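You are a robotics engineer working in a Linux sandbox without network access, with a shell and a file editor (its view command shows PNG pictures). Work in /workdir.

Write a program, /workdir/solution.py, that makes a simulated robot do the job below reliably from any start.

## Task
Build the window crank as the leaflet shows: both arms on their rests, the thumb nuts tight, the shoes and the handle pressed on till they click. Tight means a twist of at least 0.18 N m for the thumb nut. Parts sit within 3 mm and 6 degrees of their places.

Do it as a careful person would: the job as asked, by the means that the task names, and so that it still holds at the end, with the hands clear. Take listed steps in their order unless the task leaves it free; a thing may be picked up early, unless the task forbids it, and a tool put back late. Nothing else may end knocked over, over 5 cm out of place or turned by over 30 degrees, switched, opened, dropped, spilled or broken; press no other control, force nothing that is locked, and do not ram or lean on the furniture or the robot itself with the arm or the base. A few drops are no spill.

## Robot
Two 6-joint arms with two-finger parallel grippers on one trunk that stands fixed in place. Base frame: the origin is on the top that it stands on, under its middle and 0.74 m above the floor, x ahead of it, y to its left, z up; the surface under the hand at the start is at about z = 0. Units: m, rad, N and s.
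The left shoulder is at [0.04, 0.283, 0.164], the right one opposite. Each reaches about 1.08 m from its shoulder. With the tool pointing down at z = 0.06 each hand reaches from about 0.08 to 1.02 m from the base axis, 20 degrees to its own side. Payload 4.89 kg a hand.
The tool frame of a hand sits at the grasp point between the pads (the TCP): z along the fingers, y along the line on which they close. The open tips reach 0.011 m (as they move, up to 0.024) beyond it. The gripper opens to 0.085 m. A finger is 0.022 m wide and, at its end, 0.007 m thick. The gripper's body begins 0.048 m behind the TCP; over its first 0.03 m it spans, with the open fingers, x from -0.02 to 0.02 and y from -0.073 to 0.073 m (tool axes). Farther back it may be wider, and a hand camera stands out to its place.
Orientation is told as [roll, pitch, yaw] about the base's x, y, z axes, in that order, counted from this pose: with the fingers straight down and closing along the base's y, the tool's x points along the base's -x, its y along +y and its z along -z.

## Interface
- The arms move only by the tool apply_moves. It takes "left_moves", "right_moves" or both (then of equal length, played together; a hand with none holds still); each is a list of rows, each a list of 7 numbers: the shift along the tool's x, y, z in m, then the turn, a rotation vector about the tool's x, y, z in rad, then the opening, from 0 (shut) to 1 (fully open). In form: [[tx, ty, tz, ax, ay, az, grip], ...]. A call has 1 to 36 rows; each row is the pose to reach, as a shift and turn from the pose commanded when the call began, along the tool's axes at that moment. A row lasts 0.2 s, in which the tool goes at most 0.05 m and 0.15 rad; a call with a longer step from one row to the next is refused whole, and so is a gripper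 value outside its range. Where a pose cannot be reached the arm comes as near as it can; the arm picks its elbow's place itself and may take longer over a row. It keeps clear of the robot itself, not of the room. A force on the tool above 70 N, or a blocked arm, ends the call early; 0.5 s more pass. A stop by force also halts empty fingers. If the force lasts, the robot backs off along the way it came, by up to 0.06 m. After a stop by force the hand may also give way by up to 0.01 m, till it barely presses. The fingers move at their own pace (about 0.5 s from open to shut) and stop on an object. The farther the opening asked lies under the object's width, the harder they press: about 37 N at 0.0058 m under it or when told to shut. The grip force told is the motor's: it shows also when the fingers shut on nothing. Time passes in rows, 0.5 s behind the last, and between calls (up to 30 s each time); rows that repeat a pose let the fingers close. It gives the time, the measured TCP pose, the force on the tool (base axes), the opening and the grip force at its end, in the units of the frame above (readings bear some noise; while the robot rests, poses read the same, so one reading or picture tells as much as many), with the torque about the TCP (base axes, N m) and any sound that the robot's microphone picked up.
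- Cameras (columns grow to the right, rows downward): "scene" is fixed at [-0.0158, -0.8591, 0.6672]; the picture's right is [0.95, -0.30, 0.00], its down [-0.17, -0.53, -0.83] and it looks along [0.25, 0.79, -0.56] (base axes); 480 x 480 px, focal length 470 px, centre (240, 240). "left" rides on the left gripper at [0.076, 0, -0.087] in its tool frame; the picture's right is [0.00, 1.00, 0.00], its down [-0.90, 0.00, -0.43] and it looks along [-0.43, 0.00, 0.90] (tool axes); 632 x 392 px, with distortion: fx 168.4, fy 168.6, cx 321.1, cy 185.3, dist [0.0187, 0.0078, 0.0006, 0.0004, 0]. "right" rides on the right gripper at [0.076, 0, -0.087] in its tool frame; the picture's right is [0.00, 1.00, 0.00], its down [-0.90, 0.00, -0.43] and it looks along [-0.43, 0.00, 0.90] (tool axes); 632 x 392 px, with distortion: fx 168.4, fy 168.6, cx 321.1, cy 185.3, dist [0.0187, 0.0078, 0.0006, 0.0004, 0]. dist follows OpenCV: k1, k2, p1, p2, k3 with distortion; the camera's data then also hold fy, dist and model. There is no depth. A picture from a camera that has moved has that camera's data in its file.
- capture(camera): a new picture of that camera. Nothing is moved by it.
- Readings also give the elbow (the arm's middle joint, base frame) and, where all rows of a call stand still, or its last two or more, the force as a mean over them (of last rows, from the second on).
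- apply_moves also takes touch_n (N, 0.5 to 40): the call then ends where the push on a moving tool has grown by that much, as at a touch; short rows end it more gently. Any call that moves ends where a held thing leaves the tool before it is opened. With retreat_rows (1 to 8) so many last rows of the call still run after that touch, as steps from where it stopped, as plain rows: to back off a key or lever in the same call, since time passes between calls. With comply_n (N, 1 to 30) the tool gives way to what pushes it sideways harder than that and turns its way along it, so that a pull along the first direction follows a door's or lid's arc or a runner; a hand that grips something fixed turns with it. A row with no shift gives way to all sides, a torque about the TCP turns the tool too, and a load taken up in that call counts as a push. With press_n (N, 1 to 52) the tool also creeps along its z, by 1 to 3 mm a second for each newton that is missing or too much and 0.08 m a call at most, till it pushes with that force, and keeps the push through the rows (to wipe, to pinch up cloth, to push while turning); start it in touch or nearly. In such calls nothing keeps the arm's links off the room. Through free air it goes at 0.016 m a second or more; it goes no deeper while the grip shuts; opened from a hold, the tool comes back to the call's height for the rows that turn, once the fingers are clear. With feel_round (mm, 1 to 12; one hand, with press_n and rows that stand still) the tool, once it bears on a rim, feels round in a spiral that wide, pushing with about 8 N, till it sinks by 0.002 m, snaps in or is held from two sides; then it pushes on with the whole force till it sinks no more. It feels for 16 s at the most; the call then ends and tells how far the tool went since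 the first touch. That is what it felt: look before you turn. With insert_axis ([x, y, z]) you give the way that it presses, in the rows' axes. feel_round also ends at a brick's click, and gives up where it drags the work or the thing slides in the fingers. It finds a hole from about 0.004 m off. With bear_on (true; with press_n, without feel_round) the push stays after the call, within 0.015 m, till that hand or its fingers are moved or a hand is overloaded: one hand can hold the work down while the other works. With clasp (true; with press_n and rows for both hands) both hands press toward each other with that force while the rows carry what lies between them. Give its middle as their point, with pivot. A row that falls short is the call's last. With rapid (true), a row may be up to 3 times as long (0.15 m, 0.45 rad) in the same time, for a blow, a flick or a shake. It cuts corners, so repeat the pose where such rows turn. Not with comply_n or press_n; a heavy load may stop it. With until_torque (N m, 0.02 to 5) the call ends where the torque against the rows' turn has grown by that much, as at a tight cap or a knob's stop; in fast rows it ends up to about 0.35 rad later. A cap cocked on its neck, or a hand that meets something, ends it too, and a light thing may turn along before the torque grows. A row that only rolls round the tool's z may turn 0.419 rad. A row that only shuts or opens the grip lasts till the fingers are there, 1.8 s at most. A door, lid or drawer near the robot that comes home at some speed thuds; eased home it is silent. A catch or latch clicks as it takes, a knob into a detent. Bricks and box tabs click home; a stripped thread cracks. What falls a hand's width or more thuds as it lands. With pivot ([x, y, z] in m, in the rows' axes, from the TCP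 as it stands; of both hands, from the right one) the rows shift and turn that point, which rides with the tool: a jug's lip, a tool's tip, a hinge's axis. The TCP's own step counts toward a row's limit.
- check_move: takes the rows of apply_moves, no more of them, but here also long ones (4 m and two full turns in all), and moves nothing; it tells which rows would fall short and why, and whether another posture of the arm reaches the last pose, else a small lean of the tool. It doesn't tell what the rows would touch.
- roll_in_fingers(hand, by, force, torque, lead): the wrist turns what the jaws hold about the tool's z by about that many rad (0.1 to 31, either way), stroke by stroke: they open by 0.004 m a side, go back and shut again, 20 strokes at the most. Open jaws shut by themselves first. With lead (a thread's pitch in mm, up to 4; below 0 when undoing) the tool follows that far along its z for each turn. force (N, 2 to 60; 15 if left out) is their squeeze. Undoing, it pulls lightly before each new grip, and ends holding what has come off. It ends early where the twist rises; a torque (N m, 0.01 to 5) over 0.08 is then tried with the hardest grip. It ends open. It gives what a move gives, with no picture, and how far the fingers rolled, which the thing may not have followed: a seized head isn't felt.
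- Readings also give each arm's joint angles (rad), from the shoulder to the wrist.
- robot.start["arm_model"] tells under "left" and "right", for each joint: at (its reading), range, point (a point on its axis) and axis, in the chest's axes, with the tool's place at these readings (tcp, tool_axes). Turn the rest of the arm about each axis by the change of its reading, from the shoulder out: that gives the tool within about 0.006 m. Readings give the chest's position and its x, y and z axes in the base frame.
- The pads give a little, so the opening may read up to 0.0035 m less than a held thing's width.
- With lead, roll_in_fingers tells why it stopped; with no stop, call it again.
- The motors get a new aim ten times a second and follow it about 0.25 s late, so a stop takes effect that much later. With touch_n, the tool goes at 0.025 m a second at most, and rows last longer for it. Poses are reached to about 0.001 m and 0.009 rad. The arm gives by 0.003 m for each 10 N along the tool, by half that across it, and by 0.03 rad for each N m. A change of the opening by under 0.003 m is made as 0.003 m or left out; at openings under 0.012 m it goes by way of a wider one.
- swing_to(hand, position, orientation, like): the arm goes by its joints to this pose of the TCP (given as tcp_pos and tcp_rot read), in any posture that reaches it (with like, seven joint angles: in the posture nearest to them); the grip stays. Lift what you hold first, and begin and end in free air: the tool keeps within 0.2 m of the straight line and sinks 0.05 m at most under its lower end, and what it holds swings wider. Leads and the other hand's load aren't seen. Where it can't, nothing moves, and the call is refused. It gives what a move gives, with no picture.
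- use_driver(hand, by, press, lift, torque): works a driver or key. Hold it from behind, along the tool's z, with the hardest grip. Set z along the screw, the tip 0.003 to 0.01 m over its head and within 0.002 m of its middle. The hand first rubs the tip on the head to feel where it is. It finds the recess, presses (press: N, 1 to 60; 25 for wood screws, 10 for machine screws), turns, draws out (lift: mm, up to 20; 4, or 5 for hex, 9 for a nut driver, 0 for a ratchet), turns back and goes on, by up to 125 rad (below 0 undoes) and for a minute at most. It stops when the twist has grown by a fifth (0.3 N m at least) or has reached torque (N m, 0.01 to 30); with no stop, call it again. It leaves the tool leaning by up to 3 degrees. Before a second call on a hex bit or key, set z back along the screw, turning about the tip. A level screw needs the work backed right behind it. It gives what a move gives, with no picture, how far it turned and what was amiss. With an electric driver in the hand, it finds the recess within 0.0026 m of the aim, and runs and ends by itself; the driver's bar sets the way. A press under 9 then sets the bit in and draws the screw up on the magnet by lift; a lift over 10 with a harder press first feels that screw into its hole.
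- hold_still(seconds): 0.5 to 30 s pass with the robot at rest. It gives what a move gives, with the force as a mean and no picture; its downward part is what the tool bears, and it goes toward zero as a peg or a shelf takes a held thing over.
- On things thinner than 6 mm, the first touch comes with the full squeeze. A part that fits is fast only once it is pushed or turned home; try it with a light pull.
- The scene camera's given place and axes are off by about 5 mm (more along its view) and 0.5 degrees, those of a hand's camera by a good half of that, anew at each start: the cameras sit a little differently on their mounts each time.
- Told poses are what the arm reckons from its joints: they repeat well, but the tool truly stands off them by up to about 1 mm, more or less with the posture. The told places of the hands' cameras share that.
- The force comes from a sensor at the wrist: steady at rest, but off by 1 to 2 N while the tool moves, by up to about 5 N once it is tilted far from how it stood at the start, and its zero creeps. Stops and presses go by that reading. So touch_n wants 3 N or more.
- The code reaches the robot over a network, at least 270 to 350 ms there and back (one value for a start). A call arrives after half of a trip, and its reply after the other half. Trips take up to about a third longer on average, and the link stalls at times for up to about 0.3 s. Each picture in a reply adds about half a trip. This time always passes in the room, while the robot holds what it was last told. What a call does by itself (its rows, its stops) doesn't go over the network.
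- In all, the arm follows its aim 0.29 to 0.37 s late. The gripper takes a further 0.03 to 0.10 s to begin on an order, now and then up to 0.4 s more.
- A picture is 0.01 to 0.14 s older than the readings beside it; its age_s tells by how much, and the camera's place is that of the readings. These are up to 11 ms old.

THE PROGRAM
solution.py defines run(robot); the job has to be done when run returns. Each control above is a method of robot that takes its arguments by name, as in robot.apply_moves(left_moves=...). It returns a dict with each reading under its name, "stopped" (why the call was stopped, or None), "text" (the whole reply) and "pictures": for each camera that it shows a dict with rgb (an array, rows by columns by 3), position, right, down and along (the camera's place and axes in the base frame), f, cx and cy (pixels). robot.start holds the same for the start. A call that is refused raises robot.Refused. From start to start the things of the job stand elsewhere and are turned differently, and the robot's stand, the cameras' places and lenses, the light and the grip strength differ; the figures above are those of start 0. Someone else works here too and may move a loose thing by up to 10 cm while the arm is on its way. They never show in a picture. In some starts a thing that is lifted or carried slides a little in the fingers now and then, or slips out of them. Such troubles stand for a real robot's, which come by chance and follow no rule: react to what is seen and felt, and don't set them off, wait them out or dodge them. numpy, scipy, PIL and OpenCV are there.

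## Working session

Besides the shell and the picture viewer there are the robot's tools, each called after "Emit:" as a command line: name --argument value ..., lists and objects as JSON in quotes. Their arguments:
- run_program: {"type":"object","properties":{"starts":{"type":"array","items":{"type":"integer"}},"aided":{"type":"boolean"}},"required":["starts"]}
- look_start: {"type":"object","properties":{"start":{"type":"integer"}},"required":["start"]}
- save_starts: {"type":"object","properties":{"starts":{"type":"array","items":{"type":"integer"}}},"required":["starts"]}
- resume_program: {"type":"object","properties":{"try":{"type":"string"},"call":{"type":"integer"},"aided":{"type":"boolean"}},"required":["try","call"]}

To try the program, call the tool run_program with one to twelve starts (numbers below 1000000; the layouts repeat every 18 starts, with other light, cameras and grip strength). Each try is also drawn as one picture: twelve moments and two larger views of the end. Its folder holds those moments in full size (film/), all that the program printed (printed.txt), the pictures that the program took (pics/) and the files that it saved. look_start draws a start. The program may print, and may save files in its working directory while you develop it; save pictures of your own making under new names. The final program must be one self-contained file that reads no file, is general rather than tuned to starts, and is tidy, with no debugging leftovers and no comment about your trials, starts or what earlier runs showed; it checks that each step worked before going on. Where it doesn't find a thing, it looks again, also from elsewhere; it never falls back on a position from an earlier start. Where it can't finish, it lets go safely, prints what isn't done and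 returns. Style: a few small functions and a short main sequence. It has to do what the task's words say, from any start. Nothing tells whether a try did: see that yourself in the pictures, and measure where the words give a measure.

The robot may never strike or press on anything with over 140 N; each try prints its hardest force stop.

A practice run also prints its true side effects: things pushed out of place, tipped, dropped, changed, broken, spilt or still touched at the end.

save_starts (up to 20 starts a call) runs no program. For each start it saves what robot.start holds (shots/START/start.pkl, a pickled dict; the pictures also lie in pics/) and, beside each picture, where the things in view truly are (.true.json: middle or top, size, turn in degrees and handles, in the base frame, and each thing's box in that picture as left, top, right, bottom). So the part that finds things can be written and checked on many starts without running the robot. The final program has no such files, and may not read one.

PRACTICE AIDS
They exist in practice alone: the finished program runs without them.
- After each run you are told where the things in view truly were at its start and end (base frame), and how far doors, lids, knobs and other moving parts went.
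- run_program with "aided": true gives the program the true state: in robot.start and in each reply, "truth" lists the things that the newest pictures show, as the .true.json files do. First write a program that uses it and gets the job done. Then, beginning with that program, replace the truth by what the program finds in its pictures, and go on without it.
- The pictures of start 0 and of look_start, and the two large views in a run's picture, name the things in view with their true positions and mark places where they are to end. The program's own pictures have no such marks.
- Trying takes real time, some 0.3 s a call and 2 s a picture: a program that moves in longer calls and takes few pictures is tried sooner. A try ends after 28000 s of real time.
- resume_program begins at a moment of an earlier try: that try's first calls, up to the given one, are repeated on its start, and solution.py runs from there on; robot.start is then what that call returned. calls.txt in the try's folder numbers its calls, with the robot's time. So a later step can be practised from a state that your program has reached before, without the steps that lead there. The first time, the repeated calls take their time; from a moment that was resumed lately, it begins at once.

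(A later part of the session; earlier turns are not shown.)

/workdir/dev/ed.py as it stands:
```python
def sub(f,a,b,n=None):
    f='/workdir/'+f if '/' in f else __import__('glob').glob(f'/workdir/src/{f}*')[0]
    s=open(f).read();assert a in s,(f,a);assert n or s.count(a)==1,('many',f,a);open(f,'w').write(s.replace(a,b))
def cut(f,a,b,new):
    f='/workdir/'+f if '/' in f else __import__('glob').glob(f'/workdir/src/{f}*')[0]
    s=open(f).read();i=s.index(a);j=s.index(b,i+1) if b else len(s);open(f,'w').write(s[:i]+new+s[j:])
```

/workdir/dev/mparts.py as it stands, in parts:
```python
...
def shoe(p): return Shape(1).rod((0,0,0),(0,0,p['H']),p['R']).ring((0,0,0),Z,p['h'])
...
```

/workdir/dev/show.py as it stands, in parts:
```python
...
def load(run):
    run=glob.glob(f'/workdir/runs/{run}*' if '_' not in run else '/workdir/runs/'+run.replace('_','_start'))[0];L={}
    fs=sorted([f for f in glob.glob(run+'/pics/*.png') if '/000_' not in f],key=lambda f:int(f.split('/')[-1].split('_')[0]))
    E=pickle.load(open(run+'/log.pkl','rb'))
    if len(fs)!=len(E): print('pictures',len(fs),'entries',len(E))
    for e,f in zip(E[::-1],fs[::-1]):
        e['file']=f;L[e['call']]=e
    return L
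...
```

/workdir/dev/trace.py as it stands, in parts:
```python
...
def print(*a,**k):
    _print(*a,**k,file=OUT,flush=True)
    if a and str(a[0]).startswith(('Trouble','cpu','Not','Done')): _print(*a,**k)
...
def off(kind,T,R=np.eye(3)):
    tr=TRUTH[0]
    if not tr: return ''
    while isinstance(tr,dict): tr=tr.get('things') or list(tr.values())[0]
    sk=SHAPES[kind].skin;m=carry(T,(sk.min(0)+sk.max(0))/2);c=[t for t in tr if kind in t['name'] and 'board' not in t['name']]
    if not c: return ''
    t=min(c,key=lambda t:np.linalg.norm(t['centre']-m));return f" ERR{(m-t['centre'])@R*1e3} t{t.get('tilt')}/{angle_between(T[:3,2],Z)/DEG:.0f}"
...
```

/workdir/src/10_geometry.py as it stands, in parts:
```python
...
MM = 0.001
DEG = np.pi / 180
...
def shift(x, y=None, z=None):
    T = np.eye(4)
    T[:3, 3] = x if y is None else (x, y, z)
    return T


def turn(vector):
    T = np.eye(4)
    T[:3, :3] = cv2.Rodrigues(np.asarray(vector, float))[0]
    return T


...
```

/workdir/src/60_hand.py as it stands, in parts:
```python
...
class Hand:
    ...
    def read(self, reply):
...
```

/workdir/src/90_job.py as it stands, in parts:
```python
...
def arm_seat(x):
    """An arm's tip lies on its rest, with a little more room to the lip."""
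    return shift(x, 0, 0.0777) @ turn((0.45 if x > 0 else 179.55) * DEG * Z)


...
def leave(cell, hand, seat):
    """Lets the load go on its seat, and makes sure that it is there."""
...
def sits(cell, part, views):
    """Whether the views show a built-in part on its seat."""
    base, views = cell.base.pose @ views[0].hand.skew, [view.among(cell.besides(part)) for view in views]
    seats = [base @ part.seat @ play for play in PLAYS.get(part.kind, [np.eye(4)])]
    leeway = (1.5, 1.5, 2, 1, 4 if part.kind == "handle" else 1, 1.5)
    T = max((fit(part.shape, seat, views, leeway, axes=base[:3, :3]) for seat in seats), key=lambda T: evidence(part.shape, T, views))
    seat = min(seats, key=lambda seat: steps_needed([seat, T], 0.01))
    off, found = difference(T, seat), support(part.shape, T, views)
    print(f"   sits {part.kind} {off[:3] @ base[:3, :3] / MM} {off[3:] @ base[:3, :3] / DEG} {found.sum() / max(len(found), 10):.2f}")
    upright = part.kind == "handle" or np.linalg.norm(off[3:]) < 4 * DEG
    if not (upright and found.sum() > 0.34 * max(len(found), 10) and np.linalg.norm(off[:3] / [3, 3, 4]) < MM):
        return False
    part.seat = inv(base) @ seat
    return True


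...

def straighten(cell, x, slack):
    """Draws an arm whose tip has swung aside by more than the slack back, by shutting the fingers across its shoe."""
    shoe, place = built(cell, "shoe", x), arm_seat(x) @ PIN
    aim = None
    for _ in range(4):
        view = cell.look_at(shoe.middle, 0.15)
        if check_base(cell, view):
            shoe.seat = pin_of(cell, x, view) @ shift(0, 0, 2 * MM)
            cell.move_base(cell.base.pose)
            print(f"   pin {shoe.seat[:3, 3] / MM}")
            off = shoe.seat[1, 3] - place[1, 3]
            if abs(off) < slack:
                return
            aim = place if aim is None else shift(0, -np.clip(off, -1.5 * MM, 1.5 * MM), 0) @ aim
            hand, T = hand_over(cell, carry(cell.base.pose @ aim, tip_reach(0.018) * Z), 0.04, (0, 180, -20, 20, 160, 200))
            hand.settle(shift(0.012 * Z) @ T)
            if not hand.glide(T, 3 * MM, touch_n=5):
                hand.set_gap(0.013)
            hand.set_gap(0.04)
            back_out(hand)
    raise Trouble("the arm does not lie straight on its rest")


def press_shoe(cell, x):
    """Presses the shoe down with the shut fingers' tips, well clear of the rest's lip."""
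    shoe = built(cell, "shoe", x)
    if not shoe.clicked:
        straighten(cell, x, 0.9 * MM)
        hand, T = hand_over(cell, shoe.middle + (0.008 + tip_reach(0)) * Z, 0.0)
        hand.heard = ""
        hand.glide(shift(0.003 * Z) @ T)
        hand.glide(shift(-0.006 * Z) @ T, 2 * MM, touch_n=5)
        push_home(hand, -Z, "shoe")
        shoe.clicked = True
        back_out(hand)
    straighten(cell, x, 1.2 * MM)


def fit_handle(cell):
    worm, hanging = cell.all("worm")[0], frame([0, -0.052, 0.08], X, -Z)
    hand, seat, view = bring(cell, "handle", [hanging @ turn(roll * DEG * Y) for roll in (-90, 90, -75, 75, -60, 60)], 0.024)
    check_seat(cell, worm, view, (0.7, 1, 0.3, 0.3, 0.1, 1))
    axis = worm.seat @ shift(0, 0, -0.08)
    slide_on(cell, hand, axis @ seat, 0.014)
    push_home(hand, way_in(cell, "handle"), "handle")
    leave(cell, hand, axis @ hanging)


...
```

```bash
cd /workdir && for f in runs/0[23]*/trace.txt; do grep -q INJECT $f && continue; grep -B2 -E "slipped|left the tool" $f | grep -vE "^--|Trouble|refit|plan|check" | sed -E 's/head pan, tilt: \[[^]]*\]( \|)?//; s/ +/ /g; s/f\[[^]]*\]//; s/\((left|right) hand\)//' | cut -c1-130 | tr '\n' ' ' | sed "s|^|${f:5:12} |" | cut -c1-420; echo; done | grep -v "^$"; grep -l "INJECT" runs/036*/trace.txt | xargs grep -h "left the tool" | grep apply | cut -c1-200
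```

```text
023_start58/  #177 picked o58.1  #178 apply l {} p[ 329.8 -204.6 120. ]  o0.0 stopped in row 5 : the held thing left the tool  #253 picked o25.5  #254 apply l {} p[ 369.8 -460.9 57.3]  o0.0 stopped in row 8 : the held thing left the tool  #417 HOLD handle x-0 d[ 0.5 -0.7 -3. ] r[ 0.9 7.9 -1.6] ev-56>-41 ERR[ -7. -28.1 -78.6] t90/15 1s  #418 apply l {} p[ 255.3 -129.2 162.5]  o0.0 stopped in row 8 : the held thing lef
023_start59/  #463 picked o18.4  #464 apply l {} p[ 291.9 -210.7 153.7]  o0.0 heard: thud | stopped in row 9 : the held thing left the tool 
025_start60/  #283 picked o25.5  #284 apply r {} p[ 374. -453.9 95. ]  o0.0 stopped in row 4 : the held thing left the tool 
025_start64/  #390 apply r {'press_n': 8, 'feel_round': 4} p[ 371.7 -114.2 133.6]  o25.3 the right tool went since the first touch: [0.0011, -0  #391 apply r {} p[ 374.6 -112.6 176.5]  o0.0 stopped in row 5 : the held thing left the tool 
029_start79/  #217 picked o17.5  #219 apply r {} p[385. 258.7 115.7]  o0.0 stopped in row 5 : the held thing left the tool 
029_start85/  #530 picked o6.9  #532 apply r {} p[ 219.9 -844.9 90.8]  o0.0 stopped in row 7 : the held thing left the tool  #556 picked o6.9  #558 apply r {} p[ 335.2 -586.9 168. ]  o0.0 heard: thud | stopped in row 15 : the held thing left the tool 
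029_start86/  #364 apply l {} p[ 264.6 -392.3 60.4]  o0.0 stopped in row 3 : the held thing left the tool 
029_start88/  #85 apply l {} p[ 350.2 -277.3 72.4]  o0.0 stopped in row 4 : the held thing left the tool 
032_start91/  #268 picked o58.0  #270 apply l {} p[ 339.9 -119.9 173.3]  o0.0 stopped in row 9 : the held thing left the tool 
032_start96/  #311 picked o25.2  #313 apply l {} p[ 369.8 -458.2 81.6]  o0.0 stopped in row 9 : the held thing left the tool 
  #339 apply r {} p[ 365.5 -446.3   64.5] f[-0.7 -0.6 -0.3] o0.0 stopped in row 1 (right hand): the held thing left the tool
```

```bash
cd /workdir && python3 - <<'E'
exec(open('dev/ed.py').read())
sub('90','turn((0.45 if x > 0 else 179.55) * DEG * Z)','turn((0.33 if x > 0 else 179.67) * DEG * Z)')
sub('90','''def straighten(cell, x, slack):
    """Draws an arm whose tip has swung aside by more than the slack back, by shutting the fingers across its shoe."""''','''def straighten(cell, x, least):
    """Sees to it that an arm's pin lies between least and 1.5 mm across the base, by shutting the fingers on its shoe."""''')
sub('90','''            off = shoe.seat[1, 3] - place[1, 3]
            if abs(off) < slack:
                return
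            aim = place if aim is None else shift(0, -np.clip(off, -1.5 * MM, 1.5 * MM), 0) @ aim
''','''            if least < shoe.seat[1, 3] < 1.5 * MM:
                return
            aim = place if aim is None else shift(0, np.clip((place - shoe.seat)[1, 3], -1.5 * MM, 1.5 * MM), 0) @ aim
''')
sub('90','straighten(cell, x, 0.9 * MM)','straighten(cell, x, 0.0)')
sub('90','straighten(cell, x, 1.2 * MM)','straighten(cell, x, -1.5 * MM)')
sub('90','leave(cell, hand, axis @ hanging)','leave(cell, hand, hanging)')
sub('90','''np.linalg.norm(off[:3] / [3, 3, 4]) < MM''','''np.linalg.norm(off[:3] / [3, 3, 4]) < (1 + part.clicked) * MM''')
E
./mk "" 99 /tmp/inj.py; ./py dev/show.py 036_116 $(python3 - <<'E'
import pickle
L=pickle.load(open('/workdir/runs/036_start116/log.pkl','rb'))
print(*[f"{e['call']}:n" for e in L if e['call']>272][:4])
E
); grep -n "INJ" runs/036_start116/trace.txt
```

```text
STOP=99
INJECT=(0.25,12)
59:  #221 INJECTED drop at row 9
```

View /tmp/a.png

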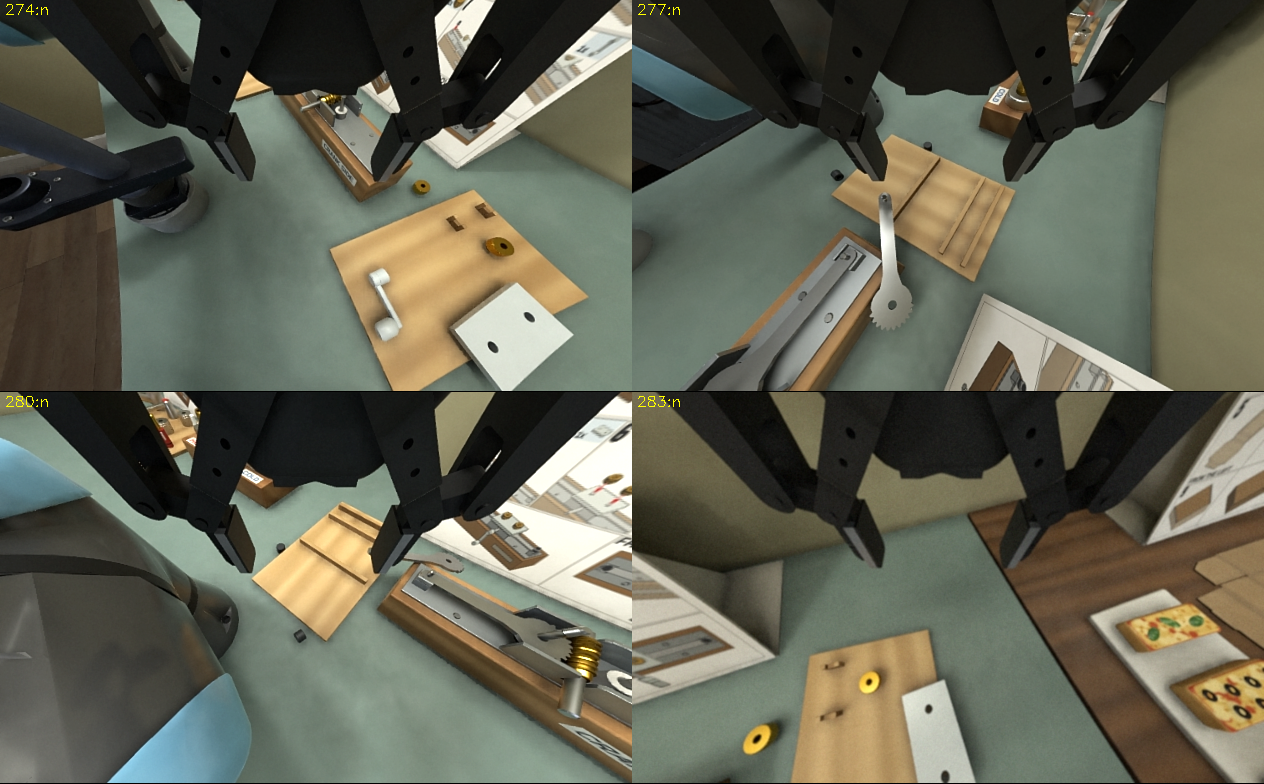

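Emit:
run_program --starts '[117,118,119,120,121,122,123,124,125]' --aided true

```text
start 117: the program ran to its end; ended at 1068 s after 470 calls; force stops 0; side effects: none; picture: runs/037_start117/film.png
truly, at the start (base frame, m): crank operator base middle [0.259, 0.044, 0.056], turned 137.0 degrees; bushing middle [0.18, 0.411, 0.015], turned 149.0 degrees; gear arm middle [0.315, 0.419, 0.028], turned -173.0 degrees; bushing middle [0.202, 0.349, 0.015], turned 96.0 degrees; gear arm middle [0.326, 0.33, 0.028], turned -173.0 degrees; worm shaft middle [0.355, -0.235, 0.025], turned -90.0 degrees; gear cover middle [0.255, -0.285, 0.018], turned -90.0 degrees; slide shoe middle [0.203, 0.277, 0.016], turned 157.0 degrees; thumb nut middle [0.191, -0.351, 0.018], turned 71.0 degrees; slide shoe middle [0.155, 0.311, 0.016], turned 132.0 degrees; thumb nut middle [0.217, -0.186, 0.012], turned -11.0 degrees; crank handle middle [0.169, -0.286, 0.019], turned -20.0 degrees; leaflet middle [0.542, 0.028, 0.133], turned -89.0 degrees; faucet body middle [0.35, 0.69, 0.071], turned -90.0 degrees; leaflet middle [0.544, 1.03, 0.133], turned -90.0 degrees
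truly, at the end (base frame, m): crank operator base middle [0.259, 0.044, 0.056], turned 137.0 degrees; gear arm middle [0.343, 0.37, 0.026], turned 147.0 degrees; gear arm middle [0.323, -0.016, 0.085], turned -44.0 degrees; worm shaft middle [0.269, 0.054, 0.08], turned 137.0 degrees; gear cover middle [0.255, -0.285, 0.018], turned -90.0 degrees; thumb nut middle [0.191, -0.351, 0.018], turned 70.0 degrees; slide shoe middle [0.155, 0.311, 0.016], turned 132.0 degrees; thumb nut middle [0.217, -0.186, 0.012], turned -11.0 degrees; gear parts board middle [0.277, 0.369, 0.011], turned -83.0 degrees; leaflet middle [0.542, 0.028, 0.133], turned -89.0 degrees; faucet body middle [0.35, 0.69, 0.071], turned -90.0 degrees
Trouble: the worm slipped out of the fingers
Trouble: the worm is no longer where it was
Trouble: the arm slipped out of the fingers
Trouble: the arm does not go down to its seat
Trouble: the arm does not go down to its seat
Trouble: the arm does not go down to its seat
Trouble: the arm does not go down to its seat
Trouble: the arm slipped out of the fingers
Trouble: the arm slipped out of the fingers
FAILED 4 Trouble('it failed 7 times') 
cpu 148 calls 470

start 118: the program ran to its end; ended at 2250 s after 987 calls; force stops 0; side effects: none; picture: runs/037_start118/film.png
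truly, at the start (base frame, m): crank operator base middle [0.371, -0.082, 0.056], turned -91.0 degrees; bushing middle [0.19, 0.123, 0.011], turned -180.0 degrees; gear arm middle [0.371, 0.266, 0.028], turned -180.0 degrees; bushing middle [0.167, 0.312, 0.011], turned -112.0 degrees; gear arm middle [0.371, 0.176, 0.028], turned -180.0 degrees; worm shaft middle [0.405, -0.335, 0.025], turned -90.0 degrees; gear cover middle [0.305, -0.385, 0.018], turned -90.0 degrees; slide shoe middle [0.271, 0.329, 0.007], turned 134.0 degrees; thumb nut middle [0.237, -0.491, 0.009], turned 44.0 degrees; slide shoe middle [0.259, 0.229, 0.016], turned -151.0 degrees; thumb nut middle [0.376, -0.491, 0.009], turned -116.0 degrees; crank handle middle [0.219, -0.386, 0.019], turned -20.0 degrees; leaflet middle [0.594, -0.088, 0.133], turned -91.0 degrees; gear parts board middle [0.328, 0.22, 0.011], turned -90.0 degrees; worm parts board middle [0.33, -0.385, 0.013], turned -90.0 degrees; faucet body middle [0.4, 0.59, 0.071], turned -90.0 degrees
truly, at the end (base frame, m): crank operator base middle [0.371, -0.083, 0.056], turned -91.0 degrees; gear arm middle [0.369, -0.171, 0.085], turned -91.0 degrees; gear arm middle [0.373, 0.005, 0.085], turned 89.0 degrees; worm shaft middle [0.356, -0.082, 0.08], turned -65.0 degrees; gear cover middle [0.371, -0.082, 0.092], turned -91.0 degrees; slide shoe middle [0.368, -0.24, 0.089], turned 73.0 degrees; thumb nut middle [0.371, -0.051, 0.109], turned 179.0 degrees; slide shoe middle [0.374, 0.074, 0.089], turned -166.0 degrees; thumb nut middle [0.37, -0.114, 0.109], turned -32.0 degrees; crank handle middle [0.296, -0.081, 0.053], turned -91.0 degrees; leaflet middle [0.594, -0.088, 0.133], turned -91.0 degrees; worm parts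 board middle [0.331, -0.384, 0.013], turned -90.0 degrees; gear parts board middle [0.328, 0.22, 0.011], turned -90.0 degrees
Trouble: the worm slipped out of the fingers
Trouble: the nut slipped out of the fingers
Trouble: there is no clear way for the right hand
Trouble: the nut slipped out of the fingers
Trouble: the nut slipped out of the fingers
Trouble: the nut slipped out of the fingers
Trouble: the arm does not lie straight on its rest
Trouble: the handle slipped out of the fingers
judge arm1 arm1 wor1 cov1 sho0 nut1 sho0 nut1 han1
cpu 211 calls 987

start 119: the program ran to its end; ended at 1123 s after 486 calls; force stops 0; side effects: none; picture: runs/037_start119/film.png
truly, at the start (base frame, m): crank operator base middle [0.386, -0.065, 0.056], turned -87.0 degrees; bushing middle [0.247, 0.181, 0.015], turned 57.0 degrees; gear arm middle [0.373, 0.27, 0.028], turned 180.0 degrees; bushing middle [0.263, 0.333, 0.006], turned -40.0 degrees; gear arm middle [0.373, 0.18, 0.028], turned 180.0 degrees; worm shaft middle [0.402, -0.346, 0.025], turned -91.0 degrees; gear cover middle [0.324, -0.441, 0.018], turned -118.0 degrees; slide shoe middle [0.188, 0.174, 0.016], turned 110.0 degrees; thumb nut middle [0.22, -0.315, 0.018], turned -89.0 degrees; slide shoe middle [0.171, 0.272, 0.007], turned 140.0 degrees; thumb nut middle [0.33, -0.295, 0.012], turned -36.0 degrees; crank handle middle [0.215, -0.392, 0.019], turned -21.0 degrees; leaflet middle [0.59, -0.08, 0.133], turned -90.0 degrees; gear parts board middle [0.33, 0.225, 0.011], turned -90.0 degrees; worm parts board middle [0.326, -0.394, 0.013], turned -91.0 degrees; faucet body middle [0.4, 0.59, 0.071], turned -90.0 degrees
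truly, at the end (base frame, m): crank operator base middle [0.386, -0.065, 0.056], turned -87.0 degrees; bushing middle [0.247, 0.181, 0.015], turned 57.0 degrees; gear arm middle [0.373, 0.27, 0.028], turned 180.0 degrees; bushing middle [0.263, 0.333, 0.006], turned -40.0 degrees; gear arm middle [0.373, 0.18, 0.028], turned 180.0 degrees; gear cover middle [0.324, -0.441, 0.018], turned -118.0 degrees; slide shoe middle [0.188, 0.174, 0.016], turned 110.0 degrees; thumb nut middle [0.22, -0.315, 0.018], turned -89.0 degrees; slide shoe middle [0.171, 0.272, 0.007], turned 140.0 degrees; crank handle middle [0.215, -0.393, 0.019], turned -23.0 degrees; worm parts board middle [0.326, -0.395, 0.013], turned -91.0 degrees; gear parts board middle [0.33, 0.225, 0.011], turned -90.0 degrees; faucet body middle [0.4, 0.59, 0.071], turned -90.0 degrees; pepperoni pizza slice middle [0.165, -0.85, 0.021], turned -87.0 degrees; olive pizza slice middle [0.25, -0.85, 0.021], turned -90.0 degrees; serving board middle [0.25, -0.85, 0.005], turned -90.0 degrees
Trouble: the worm slipped out of the fingers
Trouble: no loose worm was found
Trouble: no loose worm was found
Trouble: no loose worm was found
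Trouble: no loose worm was found
Trouble: no loose worm was found
Trouble: no loose worm was found
FAILED 1 Trouble('it failed 7 times') 
cpu 221 calls 486

start 120: the program ran to its end; ended at 834 s after 379 calls; force stops 0; side effects: none; picture: runs/037_start120/film.png
truly, at the start (base frame, m): crank operator base middle [0.417, 0.03, 0.056], turned -89.0 degrees; bushing middle [0.291, 0.39, 0.015], turned -110.0 degrees; gear arm middle [0.423, 0.421, 0.028], turned -170.0 degrees; bushing middle [0.17, 0.3, 0.006], turned 70.0 degrees; gear arm middle [0.439, 0.332, 0.028], turned -170.0 degrees; worm shaft middle [0.405, -0.235, 0.025], turned -90.0 degrees; gear cover middle [0.312, -0.321, 0.018], turned 93.0 degrees; slide shoe middle [0.304, 0.222, 0.007], turned 30.0 degrees; thumb nut middle [0.441, -0.175, 0.013], turned 90.0 degrees; thumb nut middle [0.486, -0.392, 0.009], turned -152.0 degrees; crank handle middle [0.219, -0.286, 0.019], turned -20.0 degrees; gear parts board middle [0.388, 0.369, 0.011], turned -80.0 degrees; leaflet middle [0.593, 0.019, 0.133], turned -89.0 degrees; faucet body middle [0.4, 0.69, 0.071], turned -90.0 degrees; worm parts board middle [0.33, -0.285, 0.013], turned -90.0 degrees
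truly, at the end (base frame, m): crank operator base middle [0.417, 0.03, 0.056], turned -89.0 degrees; bushing middle [0.416, 0.061, 0.072], turned 165.0 degrees; gear arm middle [0.423, 0.421, 0.028], turned -170.0 degrees; bushing middle [0.357, 0.159, 0.011], turned -1.0 degrees; gear arm middle [0.439, 0.332, 0.028], turned -170.0 degrees; worm shaft middle [0.402, 0.029, 0.08], turned -89.0 degrees; gear cover middle [0.312, -0.321, 0.018], turned 93.0 degrees; slide shoe middle [0.304, 0.222, 0.007], turned 30.0 degrees; thumb nut middle [0.441, -0.175, 0.013], turned 90.0 degrees; slide shoe middle [0.263, 0.342, 0.016], turned -65.0 degrees; thumb nut middle [0.486, -0.392, 0.009], turned -152.0 degrees; crank handle middle [0.219, -0.285, 0.019], turned -21.0 degrees; gear parts board middle [0.388, 0.369, 0.011], turned -80.0 degrees; leaflet middle [0.593, 0.019, 0.133], turned -89.0 degrees
Trouble: the worm slipped out of the fingers
Trouble: the worm slipped out of the fingers
Trouble: the bushing slipped out of the fingers
Trouble: the bushing lies where no hand can take it
Trouble: the bushing lies where no hand can take it
Trouble: the bushing lies where no hand can take it
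Trouble: the bushing lies where no hand can take it
Trouble: the bushing lies where no hand can take it
Trouble: the bushing lies where no hand can take it
Trouble: the bushing lies where no hand can take it
FAILED 3 Trouble('it failed 7 times') 
cpu 236 calls 379

start 121: the program ran to its end; ended at 1541 s after 722 calls; force stops 0; side effects: none; picture: runs/037_start121/film.png
truly, at the start (base frame, m): crank operator base middle [0.297, -0.338, 0.056], turned -93.0 degrees; bushing middle [0.442, -0.062, 0.006], turned 48.0 degrees; gear arm middle [0.323, 0.02, 0.028], turned -180.0 degrees; bushing middle [0.383, -0.128, 0.006], turned -69.0 degrees; gear arm middle [0.323, -0.07, 0.028], turned -180.0 degrees; worm shaft middle [0.343, -0.597, 0.025], turned -94.0 degrees; gear cover middle [0.126, -0.737, 0.009], turned -15.0 degrees; slide shoe middle [0.121, -0.107, 0.007], turned -20.0 degrees; thumb nut middle [0.371, -0.739, 0.018], turned 6.0 degrees; slide shoe middle [0.134, 0.078, 0.009], turned 15.0 degrees; thumb nut middle [0.395, -0.641, 0.018], turned -144.0 degrees; crank handle middle [0.154, -0.636, 0.019], turned -25.0 degrees; worm parts board middle [0.265, -0.642, 0.013], turned -94.0 degrees; basil pizza slice middle [0.285, -1.1, 0.021], turned -93.0 degrees; leaflet middle [0.541, -0.338, 0.133], turned -89.0 degrees; olive pizza slice middle [0.2, -1.1, 0.021], turned -90.0 degrees
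truly, at the end (base frame, m): crank operator base middle [0.297, -0.338, 0.056], turned -93.0 degrees; bushing middle [0.295, -0.369, 0.072], turned 11.0 degrees; gear arm middle [0.38, -0.367, 0.016], turned -120.0 degrees; gear arm middle [0.302, -0.251, 0.085], turned 87.0 degrees; worm shaft middle [0.282, -0.338, 0.08], turned -92.0 degrees; gear cover middle [0.126, -0.737, 0.009], turned -15.0 degrees; slide shoe middle [0.121, -0.107, 0.007], turned -20.0 degrees; slide shoe middle [0.134, 0.078, 0.009], turned 15.0 degrees; thumb nut middle [0.395, -0.641, 0.018], turned -144.0 degrees; crank handle middle [0.154, -0.636, 0.019], turned -26.0 degrees; worm parts board middle [0.265, -0.642, 0.013], turned -94.0 degrees; gear parts board middle [0.28, -0.025, 0.011], turned -90.0 degrees; faucet body middle [0.35, 0.34, 0.071], turned -90.0 degrees; olive pizza slice middle [0.2, -1.1, 0.021], turned -90.0 degrees; serving board middle [0.2, -1.1, 0.005], turned -90.0 degrees; pepperoni pizza slice middle [0.115, -1.1, 0.021], turned -87.0 degrees
Trouble: the worm slipped out of the fingers
Trouble: the arm slipped out of the fingers
Trouble: no loose arm was found
Trouble: no loose arm was found
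Trouble: no loose arm was found
Trouble: no loose arm was found
Trouble: no loose arm was found
Trouble: no loose arm was found
FAILED 5 Trouble('it failed 7 times') 
cpu 243 calls 722

start 122: the program ran to its end; ended at 1190 s after 507 calls; force stops 0; side effects: none; picture: runs/037_start122/film.png
truly, at the start (base frame, m): crank operator base middle [0.396, 0.03, 0.056], turned -81.0 degrees; bushing middle [0.337, 0.432, 0.006], turned 129.0 degrees; gear arm middle [0.373, 0.37, 0.028], turned 180.0 degrees; bushing middle [0.176, 0.389, 0.011], turned 0.0 degrees; gear arm middle [0.373, 0.28, 0.028], turned 180.0 degrees; worm shaft middle [0.405, -0.235, 0.025], turned -90.0 degrees; gear cover middle [0.419, -0.381, 0.015], turned 86.0 degrees; slide shoe middle [0.27, 0.424, 0.007], turned 157.0 degrees; thumb nut middle [0.328, -0.371, 0.018], turned 114.0 degrees; slide shoe middle [0.218, 0.217, 0.009], turned -163.0 degrees; thumb nut middle [0.266, -0.384, 0.011], turned 0.0 degrees; crank handle middle [0.219, -0.286, 0.019], turned -21.0 degrees; leaflet middle [0.59, 0.017, 0.133], turned -89.0 degrees; gear parts board middle [0.33, 0.325, 0.011], turned -90.0 degrees; worm parts board middle [0.33, -0.285, 0.013], turned -90.0 degrees; faucet body middle [0.4, 0.69, 0.071], turned -90.0 degrees
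truly, at the end (base frame, m): crank operator base middle [0.396, 0.03, 0.056], turned -81.0 degrees; bushing middle [0.337, 0.432, 0.006], turned 129.0 degrees; gear arm middle [0.373, 0.37, 0.028], turned 180.0 degrees; bushing middle [0.176, 0.389, 0.011], turned 0.0 degrees; gear arm middle [0.373, 0.28, 0.028], turned 180.0 degrees; worm shaft middle [0.401, -0.073, 0.074], turned -82.0 degrees; gear cover middle [0.419, -0.381, 0.015], turned 86.0 degrees; slide shoe middle [0.27, 0.424, 0.007], turned 157.0 degrees; thumb nut middle [0.328, -0.371, 0.018], turned 114.0 degrees; slide shoe middle [0.218, 0.217, 0.009], turned -163.0 degrees; thumb nut middle [0.266, -0.385, 0.011], turned 0.0 degrees; crank handle middle [0.219, -0.286, 0.019], turned -22.0 degrees; gear parts board middle [0.33, 0.325, 0.011], turned -90.0 degrees; faucet body middle [0.4, 0.69, 0.071], turned -90.0 degrees
Trouble: the worm slipped out of the fingers
Trouble: no loose worm was found
Trouble: no loose worm was found
Trouble: no loose worm was found
Trouble: no loose worm was found
Trouble: no loose worm was found
Trouble: no loose worm was found
FAILED 1 Trouble('it failed 7 times') 
cpu 228 calls 507

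start 123: the program ran to its end; ended at 1047 s after 501 calls; force stops 0; side effects: none; picture: runs/037_start123/film.png
truly, at the start (base frame, m): crank operator base middle [0.322, -0.071, 0.056], turned -75.0 degrees; bushing middle [0.216, 0.332, 0.006], turned 49.0 degrees; gear arm middle [0.323, 0.27, 0.028], turned -180.0 degrees; bushing middle [0.121, 0.247, 0.006], turned -44.0 degrees; gear arm middle [0.323, 0.18, 0.028], turned -180.0 degrees; worm shaft middle [0.355, -0.335, 0.025], turned -90.0 degrees; gear cover middle [0.257, -0.331, 0.018], turned -96.0 degrees; slide shoe middle [0.219, 0.18, 0.016], turned 32.0 degrees; thumb nut middle [0.44, -0.365, 0.009], turned 37.0 degrees; slide shoe middle [0.125, 0.174, 0.011], turned 79.0 degrees; thumb nut middle [0.257, -0.417, 0.018], turned -180.0 degrees; crank handle middle [0.169, -0.386, 0.019], turned -19.0 degrees; leaflet middle [0.54, -0.08, 0.133], turned -90.0 degrees; worm parts board middle [0.28, -0.385, 0.013], turned -90.0 degrees; gear parts board middle [0.28, 0.225, 0.011], turned -90.0 degrees
truly, at the end (base frame, m): crank operator base middle [0.322, -0.071, 0.056], turned -75.0 degrees; bushing middle [0.216, 0.332, 0.006], turned 49.0 degrees; gear arm middle [0.323, 0.27, 0.028], turned -180.0 degrees; bushing middle [0.121, 0.247, 0.006], turned -44.0 degrees; gear arm middle [0.323, 0.18, 0.028], turned -180.0 degrees; worm shaft middle [0.311, -0.134, 0.074], turned -68.0 degrees; gear cover middle [0.257, -0.331, 0.018], turned -95.0 degrees; slide shoe middle [0.219, 0.18, 0.016], turned 32.0 degrees; thumb nut middle [0.44, -0.365, 0.009], turned 37.0 degrees; slide shoe middle [0.125, 0.174, 0.011], turned 79.0 degrees; thumb nut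 middle [0.257, -0.417, 0.018], turned -179.0 degrees; crank handle middle [0.169, -0.385, 0.019], turned -20.0 degrees; gear parts board middle [0.28, 0.225, 0.011], turned -90.0 degrees; worm parts board middle [0.28, -0.384, 0.013], turned -90.0 degrees; faucet body middle [0.35, 0.59, 0.071], turned -90.0 degrees; olive pizza slice middle [0.2, -0.85, 0.021], turned -90.0 degrees
Trouble: the worm slipped out of the fingers
Trouble: no loose worm was found
Trouble: no loose worm was found
Trouble: no loose worm was found
Trouble: no loose worm was found
Trouble: no loose worm was found
Trouble: no loose worm was found
FAILED 1 Trouble('it failed 7 times') 
cpu 199 calls 501

start 124: the program ran to its end; ended at 1696 s after 651 calls; force stops 0; side effects: none; picture: runs/037_start124/film.png
truly, at the start (base frame, m): crank operator base middle [0.364, -0.02, 0.056], turned -93.0 degrees; bushing middle [0.204, 0.164, 0.006], turned -114.0 degrees; gear arm middle [0.373, 0.32, 0.028], turned 180.0 degrees; gear arm middle [0.373, 0.23, 0.028], turned 180.0 degrees; worm shaft middle [0.386, -0.274, 0.025], turned -87.0 degrees; gear cover middle [0.199, -0.438, 0.013], turned 8.0 degrees; slide shoe middle [0.223, 0.218, 0.016], turned -150.0 degrees; thumb nut middle [0.41, -0.308, 0.018], turned -79.0 degrees; slide shoe middle [0.176, 0.236, 0.007], turned 146.0 degrees; thumb nut middle [0.276, -0.293, 0.018], turned -122.0 degrees; crank handle middle [0.203, -0.335, 0.019], turned -17.0 degrees; leaflet middle [0.594, -0.015, 0.133], turned -90.0 degrees; worm parts board middle [0.314, -0.329, 0.013], turned -87.0 degrees; faucet body middle [0.4, 0.64, 0.071], turned -90.0 degrees
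truly, at the end (base frame, m): crank operator base middle [0.364, -0.019, 0.056], turned -93.0 degrees; gear arm middle [0.36, -0.107, 0.085], turned -92.0 degrees; gear arm middle [0.368, 0.068, 0.085], turned 87.0 degrees; worm shaft middle [0.349, -0.019, 0.08], turned 15.0 degrees; gear cover middle [0.363, -0.019, 0.092], turned -92.0 degrees; slide shoe middle [0.372, 0.136, 0.089], turned -152.0 degrees; thumb nut middle [0.362, -0.051, 0.109], turned -24.0 degrees; slide shoe middle [0.357, -0.176, 0.089], turned 142.0 degrees; thumb nut middle [0.365, 0.012, 0.109], turned -115.0 degrees; crank handle middle [0.289, -0.016, 0.053], turned -93.0 degrees; leaflet middle [0.594, -0.015, 0.133], turned -90.0 degrees; gear parts board middle [0.33, 0.275, 0.011], turned -90.0 degrees; worm parts board middle [0.315, -0.328, 0.013], turned -87.0 degrees
Trouble: the arm slipped out of the fingers
Trouble: the shoe slipped out of the fingers
judge arm1 arm2 wor1 cov1 sho1 nut1 sho1 nut1 han1
cpu 159 calls 651

start 125: the program ran to its end; ended at 1517 s after 695 calls; force stops 0; side effects: none; picture: runs/037_start125/film.png
truly, at the start (base frame, m): crank operator base middle [0.336, 0.015, 0.056], turned -115.0 degrees; bushing middle [0.25, 0.263, 0.015], turned 1.0 degrees; gear arm middle [0.338, 0.4, 0.028], turned -169.0 degrees; bushing middle [0.17, 0.307, 0.015], turned -154.0 degrees; gear arm middle [0.356, 0.312, 0.028], turned -169.0 degrees; worm shaft middle [0.389, -0.234, 0.025], turned -91.0 degrees; gear cover middle [0.468, -0.332, 0.015], turned -4.0 degrees; slide shoe middle [0.244, 0.344, 0.016], turned -147.0 degrees; thumb nut middle [0.46, -0.392, 0.009], turned -176.0 degrees; slide shoe middle [0.213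, 0.225, 0.007], turned -167.0 degrees; thumb nut middle [0.332, -0.363, 0.018], turned 175.0 degrees; crank handle middle [0.202, -0.282, 0.019], turned -21.0 degrees; leaflet middle [0.581, -0.05, 0.133], turned -89.0 degrees; worm parts board middle [0.313, -0.283, 0.013], turned -91.0 degrees; gear parts board middle [0.304, 0.348, 0.011], turned -79.0 degrees
truly, at the end (base frame, m): crank operator base middle [0.336, 0.015, 0.056], turned -115.0 degrees; bushing middle [0.323, -0.014, 0.072], turned 120.0 degrees; gear arm middle [0.338, 0.4, 0.028], turned -169.0 degrees; bushing middle [0.349, 0.043, 0.072], turned 110.0 degrees; gear arm middle [0.356, 0.312, 0.028], turned -169.0 degrees; worm shaft middle [0.323, 0.021, 0.08], turned -116.0 degrees; gear cover middle [0.468, -0.332, 0.015], turned -3.0 degrees; slide shoe middle [0.244, 0.345, 0.016], turned -147.0 degrees; thumb nut middle [0.46, -0.392, 0.009], turned -176.0 degrees; slide shoe middle [0.213, 0.225, 0.007], turned -167.0 degrees; thumb nut middle [0.332, -0.364, 0.018], turned 175.0 degrees; crank handle middle [0.202, -0.283, 0.019], turned -22.0 degrees; gear parts board middle [0.304, 0.348, 0.011], turned -79.0 degrees; faucet body middle [0.4, 0.69, 0.071], turned -90.0 degrees
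Trouble: the worm slipped out of the fingers
Trouble: the bushing slipped out of the fingers
Trouble: the bushing slipped out of the fingers
Trouble: the bushing slipped out of the fingers
Trouble: no loose bushing was found
Trouble: no loose bushing was found
Trouble: no loose bushing was found
Trouble: no loose bushing was found
Trouble: no loose bushing was found
Trouble: no loose bushing was found
FAILED 3 Trouble('it failed 7 times') 
cpu 190 calls 695
```

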